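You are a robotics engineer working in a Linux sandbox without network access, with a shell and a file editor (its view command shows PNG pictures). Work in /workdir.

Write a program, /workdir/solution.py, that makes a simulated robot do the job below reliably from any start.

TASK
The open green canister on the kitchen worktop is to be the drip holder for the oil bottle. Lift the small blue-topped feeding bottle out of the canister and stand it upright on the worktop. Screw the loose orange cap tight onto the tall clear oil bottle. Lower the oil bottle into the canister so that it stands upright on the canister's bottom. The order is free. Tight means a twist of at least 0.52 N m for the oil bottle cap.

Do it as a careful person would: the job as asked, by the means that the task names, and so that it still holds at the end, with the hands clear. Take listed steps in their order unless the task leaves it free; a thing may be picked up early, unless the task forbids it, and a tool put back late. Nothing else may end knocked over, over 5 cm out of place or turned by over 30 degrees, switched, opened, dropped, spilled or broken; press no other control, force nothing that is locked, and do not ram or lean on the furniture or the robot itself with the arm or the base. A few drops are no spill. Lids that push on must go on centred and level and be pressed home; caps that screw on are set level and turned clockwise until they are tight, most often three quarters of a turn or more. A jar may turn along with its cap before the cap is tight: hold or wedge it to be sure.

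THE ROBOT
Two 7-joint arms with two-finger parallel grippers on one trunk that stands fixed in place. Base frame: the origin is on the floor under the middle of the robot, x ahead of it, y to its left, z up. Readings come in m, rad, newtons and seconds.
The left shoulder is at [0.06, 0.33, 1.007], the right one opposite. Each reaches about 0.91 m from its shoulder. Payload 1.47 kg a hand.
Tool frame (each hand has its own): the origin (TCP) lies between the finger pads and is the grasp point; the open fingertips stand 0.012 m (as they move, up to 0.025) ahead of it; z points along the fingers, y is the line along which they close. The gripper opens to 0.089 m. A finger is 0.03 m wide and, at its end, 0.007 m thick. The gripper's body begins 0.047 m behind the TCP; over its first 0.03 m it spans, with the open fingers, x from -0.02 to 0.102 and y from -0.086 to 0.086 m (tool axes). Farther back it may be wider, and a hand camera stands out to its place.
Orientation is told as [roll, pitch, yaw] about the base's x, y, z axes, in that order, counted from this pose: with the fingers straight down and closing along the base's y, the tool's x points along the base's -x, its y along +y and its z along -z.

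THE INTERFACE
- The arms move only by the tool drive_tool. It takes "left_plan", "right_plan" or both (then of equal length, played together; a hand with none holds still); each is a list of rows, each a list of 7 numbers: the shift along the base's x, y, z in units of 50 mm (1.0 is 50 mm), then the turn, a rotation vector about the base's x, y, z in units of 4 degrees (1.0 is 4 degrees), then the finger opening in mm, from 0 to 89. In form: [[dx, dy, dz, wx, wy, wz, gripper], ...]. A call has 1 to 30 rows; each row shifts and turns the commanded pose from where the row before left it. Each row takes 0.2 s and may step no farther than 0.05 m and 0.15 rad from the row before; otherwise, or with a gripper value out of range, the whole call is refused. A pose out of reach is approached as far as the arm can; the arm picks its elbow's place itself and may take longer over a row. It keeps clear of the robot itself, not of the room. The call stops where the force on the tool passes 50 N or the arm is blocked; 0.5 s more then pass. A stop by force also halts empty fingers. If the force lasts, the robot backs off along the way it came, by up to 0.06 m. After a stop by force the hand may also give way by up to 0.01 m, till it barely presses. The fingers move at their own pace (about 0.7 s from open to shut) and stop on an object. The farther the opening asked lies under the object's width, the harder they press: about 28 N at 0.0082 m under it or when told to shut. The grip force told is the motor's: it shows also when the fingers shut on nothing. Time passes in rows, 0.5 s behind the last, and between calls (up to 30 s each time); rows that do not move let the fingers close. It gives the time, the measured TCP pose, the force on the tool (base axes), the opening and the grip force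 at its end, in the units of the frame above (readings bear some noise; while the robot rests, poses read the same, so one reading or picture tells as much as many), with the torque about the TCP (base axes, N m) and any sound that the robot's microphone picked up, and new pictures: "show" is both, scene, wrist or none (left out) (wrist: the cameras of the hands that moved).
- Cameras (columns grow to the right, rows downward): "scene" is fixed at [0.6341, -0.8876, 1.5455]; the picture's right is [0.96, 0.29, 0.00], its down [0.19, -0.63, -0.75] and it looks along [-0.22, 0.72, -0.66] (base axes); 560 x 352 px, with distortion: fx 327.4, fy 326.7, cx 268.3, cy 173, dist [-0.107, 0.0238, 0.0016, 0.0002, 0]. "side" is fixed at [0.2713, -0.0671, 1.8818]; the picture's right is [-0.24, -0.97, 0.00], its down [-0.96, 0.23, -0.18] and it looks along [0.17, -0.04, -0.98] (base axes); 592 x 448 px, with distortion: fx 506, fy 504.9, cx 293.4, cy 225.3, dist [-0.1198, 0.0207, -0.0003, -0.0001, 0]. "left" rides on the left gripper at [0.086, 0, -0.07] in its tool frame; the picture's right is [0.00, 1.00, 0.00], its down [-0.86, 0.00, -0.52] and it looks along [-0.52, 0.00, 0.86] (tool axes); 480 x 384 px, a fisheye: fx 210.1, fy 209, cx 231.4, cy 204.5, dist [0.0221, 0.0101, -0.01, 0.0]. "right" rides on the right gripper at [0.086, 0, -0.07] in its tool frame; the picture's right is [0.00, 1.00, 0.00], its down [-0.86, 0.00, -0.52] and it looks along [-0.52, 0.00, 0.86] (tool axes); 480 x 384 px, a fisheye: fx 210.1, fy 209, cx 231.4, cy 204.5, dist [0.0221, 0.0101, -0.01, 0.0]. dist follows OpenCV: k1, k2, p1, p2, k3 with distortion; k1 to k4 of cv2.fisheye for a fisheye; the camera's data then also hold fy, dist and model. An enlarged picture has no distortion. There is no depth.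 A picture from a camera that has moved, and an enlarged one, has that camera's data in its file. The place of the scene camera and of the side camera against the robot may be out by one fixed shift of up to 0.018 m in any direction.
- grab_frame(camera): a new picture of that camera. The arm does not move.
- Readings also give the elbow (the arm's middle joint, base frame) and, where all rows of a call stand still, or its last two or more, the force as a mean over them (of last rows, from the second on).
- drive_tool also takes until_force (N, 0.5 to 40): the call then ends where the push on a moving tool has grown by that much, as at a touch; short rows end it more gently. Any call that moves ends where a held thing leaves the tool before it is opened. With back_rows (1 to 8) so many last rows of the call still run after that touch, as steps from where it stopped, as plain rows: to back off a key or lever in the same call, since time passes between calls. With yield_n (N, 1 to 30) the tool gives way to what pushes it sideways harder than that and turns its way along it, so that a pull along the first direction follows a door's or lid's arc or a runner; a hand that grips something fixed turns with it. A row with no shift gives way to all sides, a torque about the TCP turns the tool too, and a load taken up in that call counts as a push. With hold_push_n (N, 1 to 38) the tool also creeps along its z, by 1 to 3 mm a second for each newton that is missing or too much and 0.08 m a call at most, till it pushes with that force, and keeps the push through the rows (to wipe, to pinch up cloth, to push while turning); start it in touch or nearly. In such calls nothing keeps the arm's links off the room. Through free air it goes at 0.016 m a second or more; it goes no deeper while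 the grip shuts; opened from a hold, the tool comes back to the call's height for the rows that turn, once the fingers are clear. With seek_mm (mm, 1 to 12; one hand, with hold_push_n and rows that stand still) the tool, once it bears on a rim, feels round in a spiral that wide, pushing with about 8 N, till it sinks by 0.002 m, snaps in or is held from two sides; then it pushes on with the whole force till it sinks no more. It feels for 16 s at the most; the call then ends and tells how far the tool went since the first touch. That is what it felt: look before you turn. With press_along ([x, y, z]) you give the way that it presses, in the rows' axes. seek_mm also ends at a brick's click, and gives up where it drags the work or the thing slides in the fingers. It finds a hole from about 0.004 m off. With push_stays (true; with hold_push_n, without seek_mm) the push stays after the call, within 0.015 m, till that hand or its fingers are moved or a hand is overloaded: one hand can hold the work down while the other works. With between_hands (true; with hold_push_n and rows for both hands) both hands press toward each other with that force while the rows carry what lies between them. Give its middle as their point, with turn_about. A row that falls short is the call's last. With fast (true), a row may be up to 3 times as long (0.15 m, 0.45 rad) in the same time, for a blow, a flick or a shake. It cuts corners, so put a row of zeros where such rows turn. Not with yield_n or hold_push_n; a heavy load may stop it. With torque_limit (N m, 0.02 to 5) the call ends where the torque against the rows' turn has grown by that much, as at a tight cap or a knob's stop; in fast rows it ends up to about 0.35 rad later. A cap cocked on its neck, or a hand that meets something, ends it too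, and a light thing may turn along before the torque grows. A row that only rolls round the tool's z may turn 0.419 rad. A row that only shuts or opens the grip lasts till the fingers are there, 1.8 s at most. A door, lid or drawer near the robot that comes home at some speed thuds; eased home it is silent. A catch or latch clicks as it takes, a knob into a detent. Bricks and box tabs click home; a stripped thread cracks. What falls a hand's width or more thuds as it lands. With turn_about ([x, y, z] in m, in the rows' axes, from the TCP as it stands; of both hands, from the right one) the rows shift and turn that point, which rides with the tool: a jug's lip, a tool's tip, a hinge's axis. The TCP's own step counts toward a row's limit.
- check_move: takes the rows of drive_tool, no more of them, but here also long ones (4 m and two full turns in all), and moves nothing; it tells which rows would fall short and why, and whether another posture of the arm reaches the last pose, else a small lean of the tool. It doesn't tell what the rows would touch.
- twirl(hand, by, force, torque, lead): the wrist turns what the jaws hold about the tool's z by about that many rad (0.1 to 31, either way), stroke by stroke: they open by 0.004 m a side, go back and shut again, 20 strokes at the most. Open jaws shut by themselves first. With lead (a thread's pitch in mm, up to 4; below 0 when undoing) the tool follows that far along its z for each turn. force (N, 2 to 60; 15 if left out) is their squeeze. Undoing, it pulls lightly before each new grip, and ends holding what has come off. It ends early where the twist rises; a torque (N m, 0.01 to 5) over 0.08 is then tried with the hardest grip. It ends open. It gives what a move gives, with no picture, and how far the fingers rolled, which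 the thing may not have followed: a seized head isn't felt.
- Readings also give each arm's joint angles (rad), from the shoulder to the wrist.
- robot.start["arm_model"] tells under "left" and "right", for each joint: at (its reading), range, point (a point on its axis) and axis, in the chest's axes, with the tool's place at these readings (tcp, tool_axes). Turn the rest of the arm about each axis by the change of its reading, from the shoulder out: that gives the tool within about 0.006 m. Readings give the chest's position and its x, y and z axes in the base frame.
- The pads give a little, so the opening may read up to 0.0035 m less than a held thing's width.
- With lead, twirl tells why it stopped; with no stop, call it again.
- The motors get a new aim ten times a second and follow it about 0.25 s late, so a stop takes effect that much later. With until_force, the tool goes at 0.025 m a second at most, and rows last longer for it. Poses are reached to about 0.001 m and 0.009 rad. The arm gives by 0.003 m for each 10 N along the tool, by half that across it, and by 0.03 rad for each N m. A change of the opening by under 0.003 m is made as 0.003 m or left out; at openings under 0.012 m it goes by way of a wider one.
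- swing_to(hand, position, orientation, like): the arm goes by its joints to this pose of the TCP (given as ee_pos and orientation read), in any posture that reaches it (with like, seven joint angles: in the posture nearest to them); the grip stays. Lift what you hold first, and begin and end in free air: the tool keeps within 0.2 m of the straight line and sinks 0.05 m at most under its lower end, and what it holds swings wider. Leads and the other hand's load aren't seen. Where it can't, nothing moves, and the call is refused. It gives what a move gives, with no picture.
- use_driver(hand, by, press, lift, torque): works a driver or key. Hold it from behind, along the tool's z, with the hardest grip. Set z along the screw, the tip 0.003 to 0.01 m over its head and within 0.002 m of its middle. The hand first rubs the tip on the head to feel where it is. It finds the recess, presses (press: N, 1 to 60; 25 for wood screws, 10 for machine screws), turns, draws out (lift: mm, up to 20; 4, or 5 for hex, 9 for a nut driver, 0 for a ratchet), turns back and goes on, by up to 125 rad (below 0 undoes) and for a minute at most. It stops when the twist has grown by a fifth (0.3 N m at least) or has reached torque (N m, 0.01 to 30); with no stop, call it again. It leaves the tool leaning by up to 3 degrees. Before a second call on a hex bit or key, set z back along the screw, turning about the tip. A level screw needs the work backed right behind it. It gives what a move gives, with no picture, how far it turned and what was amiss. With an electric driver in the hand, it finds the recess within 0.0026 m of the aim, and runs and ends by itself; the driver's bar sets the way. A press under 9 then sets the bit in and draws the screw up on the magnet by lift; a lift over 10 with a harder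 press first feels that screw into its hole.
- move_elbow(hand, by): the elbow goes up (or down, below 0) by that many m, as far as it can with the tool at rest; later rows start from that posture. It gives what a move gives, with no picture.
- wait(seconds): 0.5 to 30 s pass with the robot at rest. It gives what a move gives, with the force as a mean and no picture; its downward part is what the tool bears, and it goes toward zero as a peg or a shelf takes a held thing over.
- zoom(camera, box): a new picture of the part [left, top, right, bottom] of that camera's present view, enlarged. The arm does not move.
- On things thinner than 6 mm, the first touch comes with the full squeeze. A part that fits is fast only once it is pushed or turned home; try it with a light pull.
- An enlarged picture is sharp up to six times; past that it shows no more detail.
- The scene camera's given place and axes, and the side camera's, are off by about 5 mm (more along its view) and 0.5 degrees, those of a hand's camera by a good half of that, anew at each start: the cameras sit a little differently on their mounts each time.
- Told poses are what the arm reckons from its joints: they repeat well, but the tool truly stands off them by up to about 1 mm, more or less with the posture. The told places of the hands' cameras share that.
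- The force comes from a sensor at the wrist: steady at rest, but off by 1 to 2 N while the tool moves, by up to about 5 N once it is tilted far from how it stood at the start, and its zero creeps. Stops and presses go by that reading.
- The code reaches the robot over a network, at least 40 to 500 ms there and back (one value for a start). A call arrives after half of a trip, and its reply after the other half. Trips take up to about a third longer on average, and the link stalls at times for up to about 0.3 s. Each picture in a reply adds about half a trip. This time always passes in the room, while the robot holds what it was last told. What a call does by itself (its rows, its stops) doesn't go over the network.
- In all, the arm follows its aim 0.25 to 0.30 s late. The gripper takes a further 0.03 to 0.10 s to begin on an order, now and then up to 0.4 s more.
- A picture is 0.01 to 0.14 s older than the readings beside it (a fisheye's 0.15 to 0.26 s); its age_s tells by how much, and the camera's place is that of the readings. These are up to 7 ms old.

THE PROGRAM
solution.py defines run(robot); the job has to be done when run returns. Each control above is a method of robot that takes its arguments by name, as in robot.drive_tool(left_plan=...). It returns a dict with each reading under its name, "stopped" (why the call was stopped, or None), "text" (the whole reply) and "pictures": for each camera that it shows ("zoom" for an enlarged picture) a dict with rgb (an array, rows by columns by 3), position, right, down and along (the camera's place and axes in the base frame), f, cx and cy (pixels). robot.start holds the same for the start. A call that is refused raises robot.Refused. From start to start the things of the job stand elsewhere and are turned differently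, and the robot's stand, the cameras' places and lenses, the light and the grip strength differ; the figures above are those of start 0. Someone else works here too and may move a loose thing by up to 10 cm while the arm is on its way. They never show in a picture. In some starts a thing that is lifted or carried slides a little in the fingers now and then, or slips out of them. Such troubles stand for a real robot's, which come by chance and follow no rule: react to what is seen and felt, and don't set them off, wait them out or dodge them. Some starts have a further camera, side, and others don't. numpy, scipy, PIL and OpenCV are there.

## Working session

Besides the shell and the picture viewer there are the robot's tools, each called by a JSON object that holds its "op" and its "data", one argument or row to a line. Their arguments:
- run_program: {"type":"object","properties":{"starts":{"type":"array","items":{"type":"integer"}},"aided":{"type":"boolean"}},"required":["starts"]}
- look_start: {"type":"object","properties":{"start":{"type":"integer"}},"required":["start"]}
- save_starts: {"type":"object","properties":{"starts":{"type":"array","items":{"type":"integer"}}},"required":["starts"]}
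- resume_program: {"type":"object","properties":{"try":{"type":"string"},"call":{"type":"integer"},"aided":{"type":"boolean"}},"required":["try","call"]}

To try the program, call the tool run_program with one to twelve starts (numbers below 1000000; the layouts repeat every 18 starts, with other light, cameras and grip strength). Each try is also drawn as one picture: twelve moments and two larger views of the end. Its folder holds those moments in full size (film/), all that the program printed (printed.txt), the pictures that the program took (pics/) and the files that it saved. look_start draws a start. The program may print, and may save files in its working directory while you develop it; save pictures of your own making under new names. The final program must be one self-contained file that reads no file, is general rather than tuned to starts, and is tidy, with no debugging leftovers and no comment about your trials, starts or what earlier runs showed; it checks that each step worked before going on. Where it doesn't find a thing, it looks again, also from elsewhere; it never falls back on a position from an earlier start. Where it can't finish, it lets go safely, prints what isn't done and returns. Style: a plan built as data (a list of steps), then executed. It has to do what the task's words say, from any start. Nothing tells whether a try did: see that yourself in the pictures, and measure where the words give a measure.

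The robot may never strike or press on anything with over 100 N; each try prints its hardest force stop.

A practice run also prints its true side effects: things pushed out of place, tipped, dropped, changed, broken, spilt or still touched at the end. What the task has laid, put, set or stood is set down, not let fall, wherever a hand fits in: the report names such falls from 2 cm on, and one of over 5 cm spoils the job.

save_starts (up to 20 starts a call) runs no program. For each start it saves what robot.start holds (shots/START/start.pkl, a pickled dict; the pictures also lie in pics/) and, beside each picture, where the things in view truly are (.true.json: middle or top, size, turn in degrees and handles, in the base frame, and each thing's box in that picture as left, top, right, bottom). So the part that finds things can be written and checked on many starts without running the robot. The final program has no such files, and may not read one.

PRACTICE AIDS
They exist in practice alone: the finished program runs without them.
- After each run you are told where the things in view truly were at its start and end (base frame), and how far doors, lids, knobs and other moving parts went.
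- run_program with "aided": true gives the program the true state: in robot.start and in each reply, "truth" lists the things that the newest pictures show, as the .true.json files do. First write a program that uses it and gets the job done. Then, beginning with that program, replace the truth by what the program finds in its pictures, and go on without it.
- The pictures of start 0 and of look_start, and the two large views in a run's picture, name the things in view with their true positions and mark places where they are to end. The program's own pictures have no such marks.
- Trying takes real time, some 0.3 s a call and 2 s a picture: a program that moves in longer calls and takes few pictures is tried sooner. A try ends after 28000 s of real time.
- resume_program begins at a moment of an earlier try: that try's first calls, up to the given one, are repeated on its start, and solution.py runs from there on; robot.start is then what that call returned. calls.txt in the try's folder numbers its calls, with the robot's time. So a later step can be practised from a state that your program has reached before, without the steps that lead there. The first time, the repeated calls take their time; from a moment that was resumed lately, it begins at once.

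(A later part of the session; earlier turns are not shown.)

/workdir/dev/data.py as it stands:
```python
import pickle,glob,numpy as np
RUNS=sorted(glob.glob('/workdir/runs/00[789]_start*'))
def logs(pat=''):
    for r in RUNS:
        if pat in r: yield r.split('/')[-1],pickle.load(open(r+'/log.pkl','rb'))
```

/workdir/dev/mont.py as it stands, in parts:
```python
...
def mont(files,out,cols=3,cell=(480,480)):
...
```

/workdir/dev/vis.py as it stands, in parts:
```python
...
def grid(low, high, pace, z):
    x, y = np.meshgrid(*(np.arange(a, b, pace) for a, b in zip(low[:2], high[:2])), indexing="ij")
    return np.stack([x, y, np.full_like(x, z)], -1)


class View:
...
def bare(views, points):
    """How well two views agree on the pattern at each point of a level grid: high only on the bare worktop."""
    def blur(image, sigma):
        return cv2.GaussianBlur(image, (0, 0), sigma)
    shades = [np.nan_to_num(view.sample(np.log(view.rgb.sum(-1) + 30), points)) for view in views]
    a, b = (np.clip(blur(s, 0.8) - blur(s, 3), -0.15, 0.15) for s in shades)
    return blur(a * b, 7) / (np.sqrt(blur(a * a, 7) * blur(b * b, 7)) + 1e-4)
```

View /tmp/m.png

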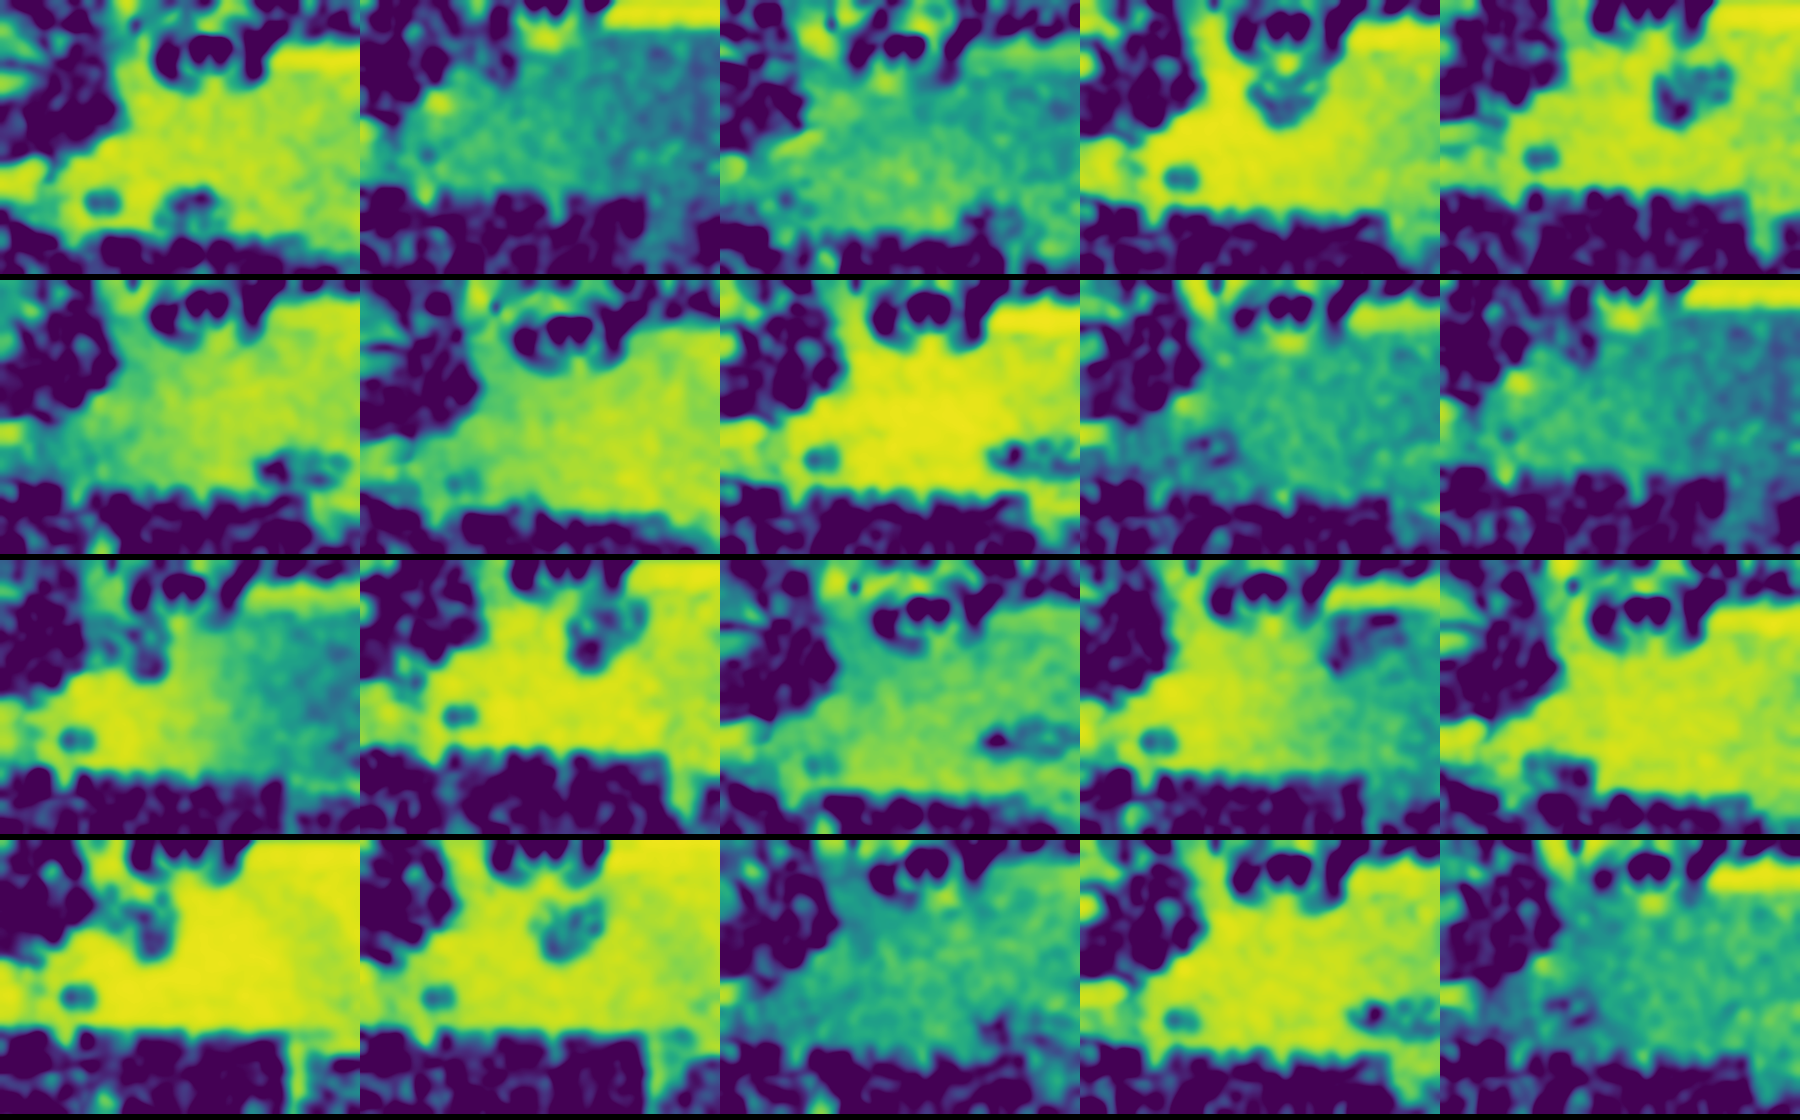

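```bash
cd /workdir/dev; cat > t3.py <<'E'
from data import *; from vis import *; from mont import mont
import sys,time
np.set_printoptions(precision=1,suppress=True,linewidth=200)
ims=[]
for n,L in logs():
    V=[View(e['pic']) for e in L[:2]]; t=time.time()
    zs=np.arange(.72,.88,.002); sc=np.array([bare(V,grid((.4,-.45),(.65,-.05),.002,z)).mean() for z in zs]); z=zs[sc.argmax()]
    print(n,'%.3f %.2f'%(z,sc.max()),'side %.2f'%sc[abs(zs-z)>.02].max(),'t %.1f'%(time.time()-t))
    ims.append(cv2.applyColorMap((np.clip(bare(V,grid((.25,-.65),(.9,.2),.002,z)),0,1)*255).astype(np.uint8),cv2.COLORMAP_VIRIDIS)[::-1,::-1,::-1].copy())
mont(ims[:20],'/tmp/m.png',5,(300,230))
E
time python3 t3.py
```

```text
007_start0 0.802 0.85 side 0.03 t 0.6
008_start1 0.790 0.80 side 0.05 t 0.6
008_start2 0.794 0.83 side 0.07 t 0.6
008_start3 0.798 0.91 side 0.05 t 0.6
008_start4 0.800 0.73 side 0.06 t 0.6
008_start5 0.796 0.87 side 0.04 t 0.6
008_start6 0.798 0.83 side 0.02 t 0.6
008_start7 0.800 0.93 side 0.10 t 0.6
008_start8 0.790 0.87 side 0.06 t 0.6
009_start1 0.790 0.80 side 0.05 t 0.6
009_start10 0.796 0.89 side 0.04 t 0.6
009_start11 0.800 0.79 side 0.06 t 0.6
009_start12 0.796 0.78 side 0.03 t 0.6
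009_start13 0.798 0.85 side 0.04 t 0.6
009_start14 0.800 0.87 side 0.06 t 0.6
009_start15 0.800 0.80 side 0.05 t 0.6
009_start16 0.798 0.80 side 0.06 t 0.6
009_start5 0.794 0.76 side 0.04 t 0.6
009_start7 0.798 0.92 side 0.10 t 0.6
009_start8 0.790 0.86 side 0.06 t 0.6
009_start9 0.802 0.73 side 0.05 t 0.6
real	0m13.323s
user	0m13.188s
sys	0m0.249s
```

View /tmp/m.png

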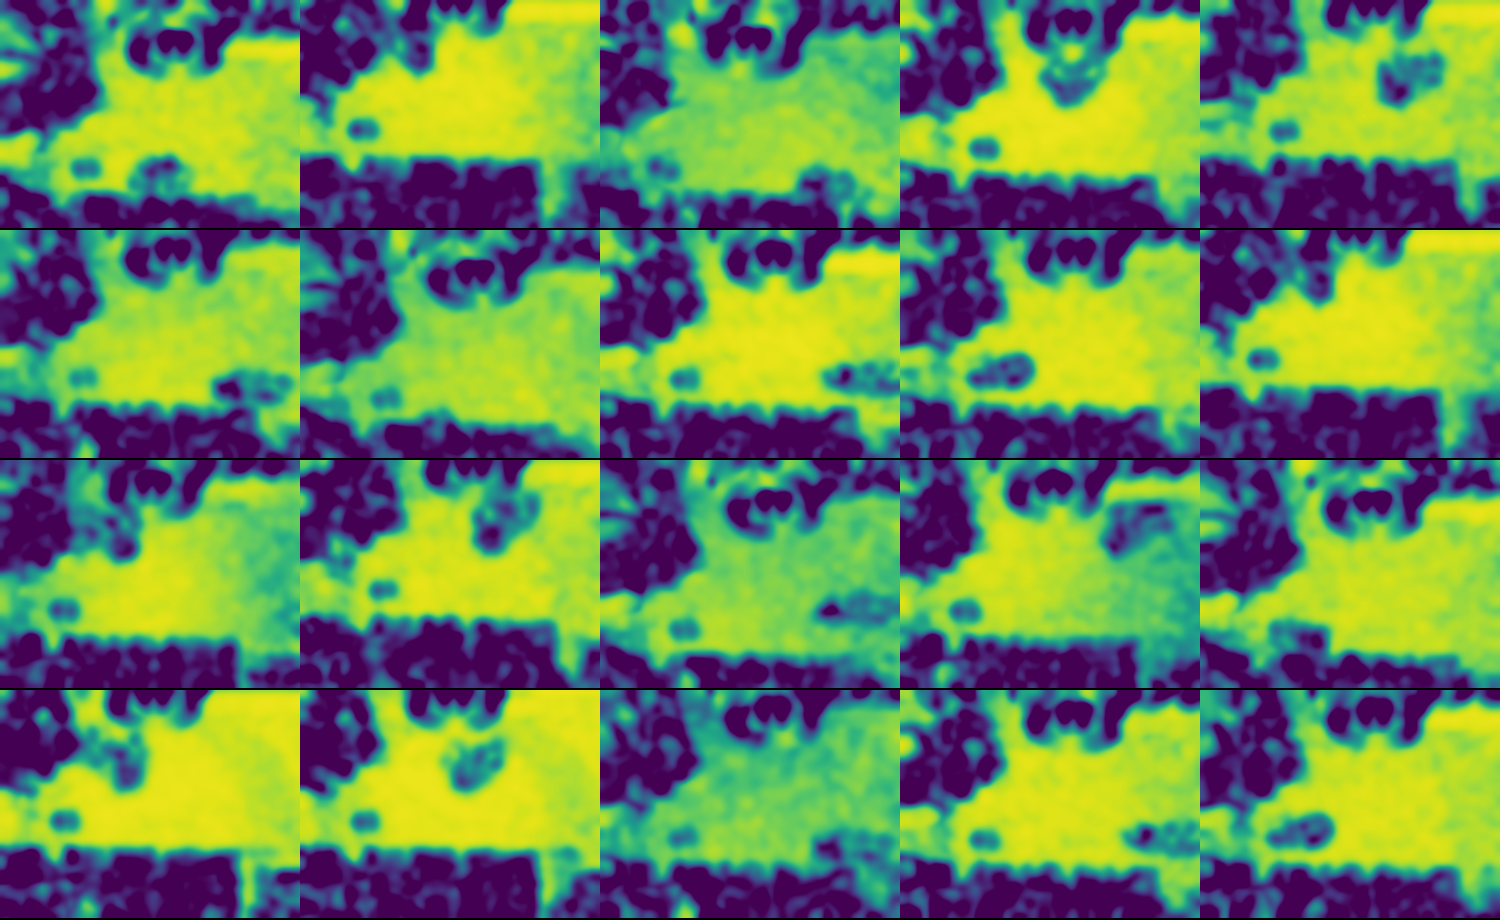

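```bash
cd /workdir/runs; for s in 1 5 9 10 15; do echo == $s; sed -n '/^capgrip/,/^watch/p' 009_start$s/out.txt | grep -v watch | sed 's/ q \[.*\] */ /; s/STOP.*hand):/STOP/' | cut -c1-150 | awk '/tq/{printf "%s ",$2; next}{print}'; done; cat 009_start9/printed.txt | head; cat 009_start9/calls.txt | head -5; grep -h "^park" 009_start{1,5,12}/out.txt
```

```text
== 1
capgrip left t 42.3 p [0.5201, -0.0003, 0.8277] F [-0.2, 0.3, 0.2] M [-0.04, -0.02, 0.0] w 0.0412 27.5 
   SEEN 43.3 oil bottle cap [0.52, 0.0, 0.83] tilt 0
capover left t 47.7 p [0.4653, -0.0884, 1.0603] F [0.1, 0.4, 0.4] M [-0.05, 0.02, 0.0] w 0.0412 27.0 
   SEEN 47.7 oil bottle cap [0.465, -0.089, 1.045] tilt 0
seat left t 51.6 p [0.4649, -0.0875, 1.0077] F [-0.6, 0.4, 0.8] M [-0.02, -0.06, 0.0] w 0.0412 27.1 STOP the force on the tool changed by as much as w
   SEEN 51.6 oil bottle cap [0.465, -0.088, 0.995] tilt 0
turn left t 57.0 p [0.4646, -0.0875, 1.0048] F [-0.9, 0.8, 0.3] M [0.01, 0.01, -0.46] w 0.0412 26.9 STOP the torque grew by the amount asked; the comm
0.04 0.49 0.57 0.66 0.75 0.85    SEEN 65.3 oil bottle cap [0.465, -0.088, 0.992] tilt 0
== 5
capgrip left t 47.8 p [0.4694, -0.0493, 0.8276] F [0.3, 0.0, 0.0] M [-0.01, 0.05, 0.0] w 0.041 26.9 
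   SEEN 48.9 oil bottle [0.433, -0.158, 0.899] tilt 0
   SEEN 48.9 oil bottle cap [0.47, -0.051, 0.83] tilt 0
capover left t 53.9 p [0.4323, -0.1592, 1.0601] F [0.2, 0.2, 0.1] M [-0.03, 0.04, -0.01] w 0.041 26.5 
   SEEN 53.9 oil bottle [0.433, -0.158, 0.899] tilt 1
   SEEN 53.9 oil bottle cap [0.432, -0.16, 1.043] tilt 0
seat left t 57.6 p [0.434, -0.1572, 1.0255] F [0.3, 0.2, 0.4] M [-0.01, 0.07, 0.0] w 0.041 27.0 STOP the force on the tool changed by as much as was a
   SEEN 57.6 oil bottle cap [0.434, -0.158, 1.008] tilt 0
turn left t 64.0 p [0.4328, -0.1574, 1.0094] F [-2.1, 0.3, 4.2] M [0.09, 0.11, 0.04] w 0.041 26.8 
turn left t 71.6 p [0.4332, -0.1571, 1.0068] F [-0.2, 0.9, 1.0] M [-0.04, 0.05, -0.45] w 0.0407 26.9 STOP the torque grew by the amount asked; the com
0.01 0.47 0.55 0.64 0.72 0.79    SEEN 80.7 oil bottle [0.433, -0.158, 0.899] tilt 0
   SEEN 80.7 oil bottle cap [0.433, -0.158, 0.992] tilt 0
== 9
capgrip left t 53.4 p [0.5205, -0.0009, 0.8274] F [0.4, -0.1, 0.1] M [0.02, 0.06, 0.01] w 0.0412 27.7 
   SEEN 54.7 oil bottle cap [0.521, 0.0, 0.83] tilt 0
capover left t 59.8 p [0.4652, -0.089, 1.06] F [0.3, -0.1, 0.0] M [0.0, 0.06, 0.01] w 0.0412 27.1 
   SEEN 59.8 oil bottle cap [0.466, -0.089, 1.048] tilt 1
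seat left t 64.2 p [0.4646, -0.0906, 1.0205] F [0.4, -0.5, 0.1] M [0.04, 0.04, 0.0] w 0.0412 27.1 STOP the force on the tool changed by as much as was
   SEEN 64.2 oil bottle cap [0.466, -0.09, 1.008] tilt 1
turn left t 70.5 p [0.4645, -0.0901, 1.0046] F [-0.3, 1.5, 4.5] M [0.06, 0.14, 0.05] w 0.0412 26.6 
turn left t 79.4 p [0.4637, -0.0896, 1.0012] F [-0.7, 0.6, 1.3] M [0.03, 0.01, -0.45] w 0.0412 28.0 STOP the torque grew by the amount asked; the comm
0.05 0.47 0.56 0.63 0.68 0.68 0.72 0.8    SEEN 91.4 oil bottle cap [0.466, -0.089, 0.992] tilt 0
== 10
capgrip left t 61.3 p [0.4692, 0.0004, 0.8281] F [1.1, 0.4, 2.6] M [0.05, 0.04, -0.02] w 0.0412 27.6 
   SEEN 62.7 oil bottle cap [0.469, -0.001, 0.829] tilt 0
capover left t 68.5 p [0.4312, -0.1067, 1.0604] F [0.6, -0.3, 0.1] M [0.06, 0.06, -0.01] w 0.0412 27.7 
   SEEN 68.5 oil bottle cap [0.431, -0.107, 1.043] tilt 0
seat left t 73.8 p [0.4318, -0.1071, 1.026] F [0.1, -0.1, 0.4] M [0.04, 0.02, -0.01] w 0.0412 27.7 STOP the force on the tool changed by as much as wa
   SEEN 73.8 oil bottle cap [0.432, -0.108, 1.008] tilt 0
turn left t 80.9 p [0.4309, -0.1068, 1.011] F [-0.8, 0.5, 4.5] M [0.16, 0.06, 0.02] w 0.0412 27.4 
turn left t 91.3 p [0.4312, -0.1066, 1.0071] F [0.1, 0.4, 0.1] M [0.08, 0.02, -0.46] w 0.0407 27.5 STOP the torque grew by the amount asked; the comma
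0.16 0.47 0.55 0.61 0.72 0.79    SEEN 102.0 oil bottle cap [0.431, -0.107, 0.992] tilt 0
== 15
capgrip left t 54.5 p [0.5193, 0.0009, 0.8275] F [-0.4, -0.4, 0.0] M [0.07, -0.05, 0.0] w 0.0413 28.1 
   SEEN 55.7 oil bottle cap [0.519, 0.0, 0.83] tilt 0
capover left t 60.9 p [0.4659, -0.0893, 1.0604] F [0.3, -0.1, -0.6] M [0.03, 0.06, 0.0] w 0.0413 27.2 
   SEEN 60.9 oil bottle cap [0.466, -0.09, 1.046] tilt 0
seat left t 66.3 p [0.4649, -0.0882, 1.0086] F [-0.2, 0.0, 0.2] M [0.04, -0.02, 0.0] w 0.0413 27.5 STOP the force on the tool changed by as much as wa
   SEEN 66.3 oil bottle cap [0.465, -0.089, 0.995] tilt 0
turn left t 72.5 p [0.4641, -0.0887, 1.0061] F [-0.3, 0.0, -0.4] M [0.09, 0.01, -0.41] w 0.0413 27.8 STOP the torque grew by the amount asked; the com
0.15 0.47 0.56 0.62 0.69 0.76    SEEN 82.0 oil bottle cap [0.466, -0.088, 0.992] tilt 0
1 4.2 s drive_tool
2 7.5 s swing_to
3 7.7 s grab_frame
4 9.6 s drive_tool
5 9.8 s grab_frame
park left t 4.0 p [0.3602, 0.2196, 1.1689] F [0.0, 0.3, 0.4] M [-0.01, 0.03, -0.01] w 0.0888 0.1 q [0.122, -0.719, 0.042, 2.166, 0.253, 1.429, -0.717] 
park left t 4.0 p [0.3589, 0.221, 1.1695] F [-0.4, -0.2, -0.5] M [0.01, -0.06, 0.0] w 0.0889 0.0 q [0.089, -0.724, 0.058, 2.166, 0.271, 1.44, -0.735] 
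park left t 4.0 p [0.3598, 0.2208, 1.1708] F [0.2, -0.2, -0.5] M [0.0, 0.02, 0.01] w 0.0887 0.0 q [0.112, -0.719, 0.044, 2.159, 0.26, 1.44, -0.721] 
```

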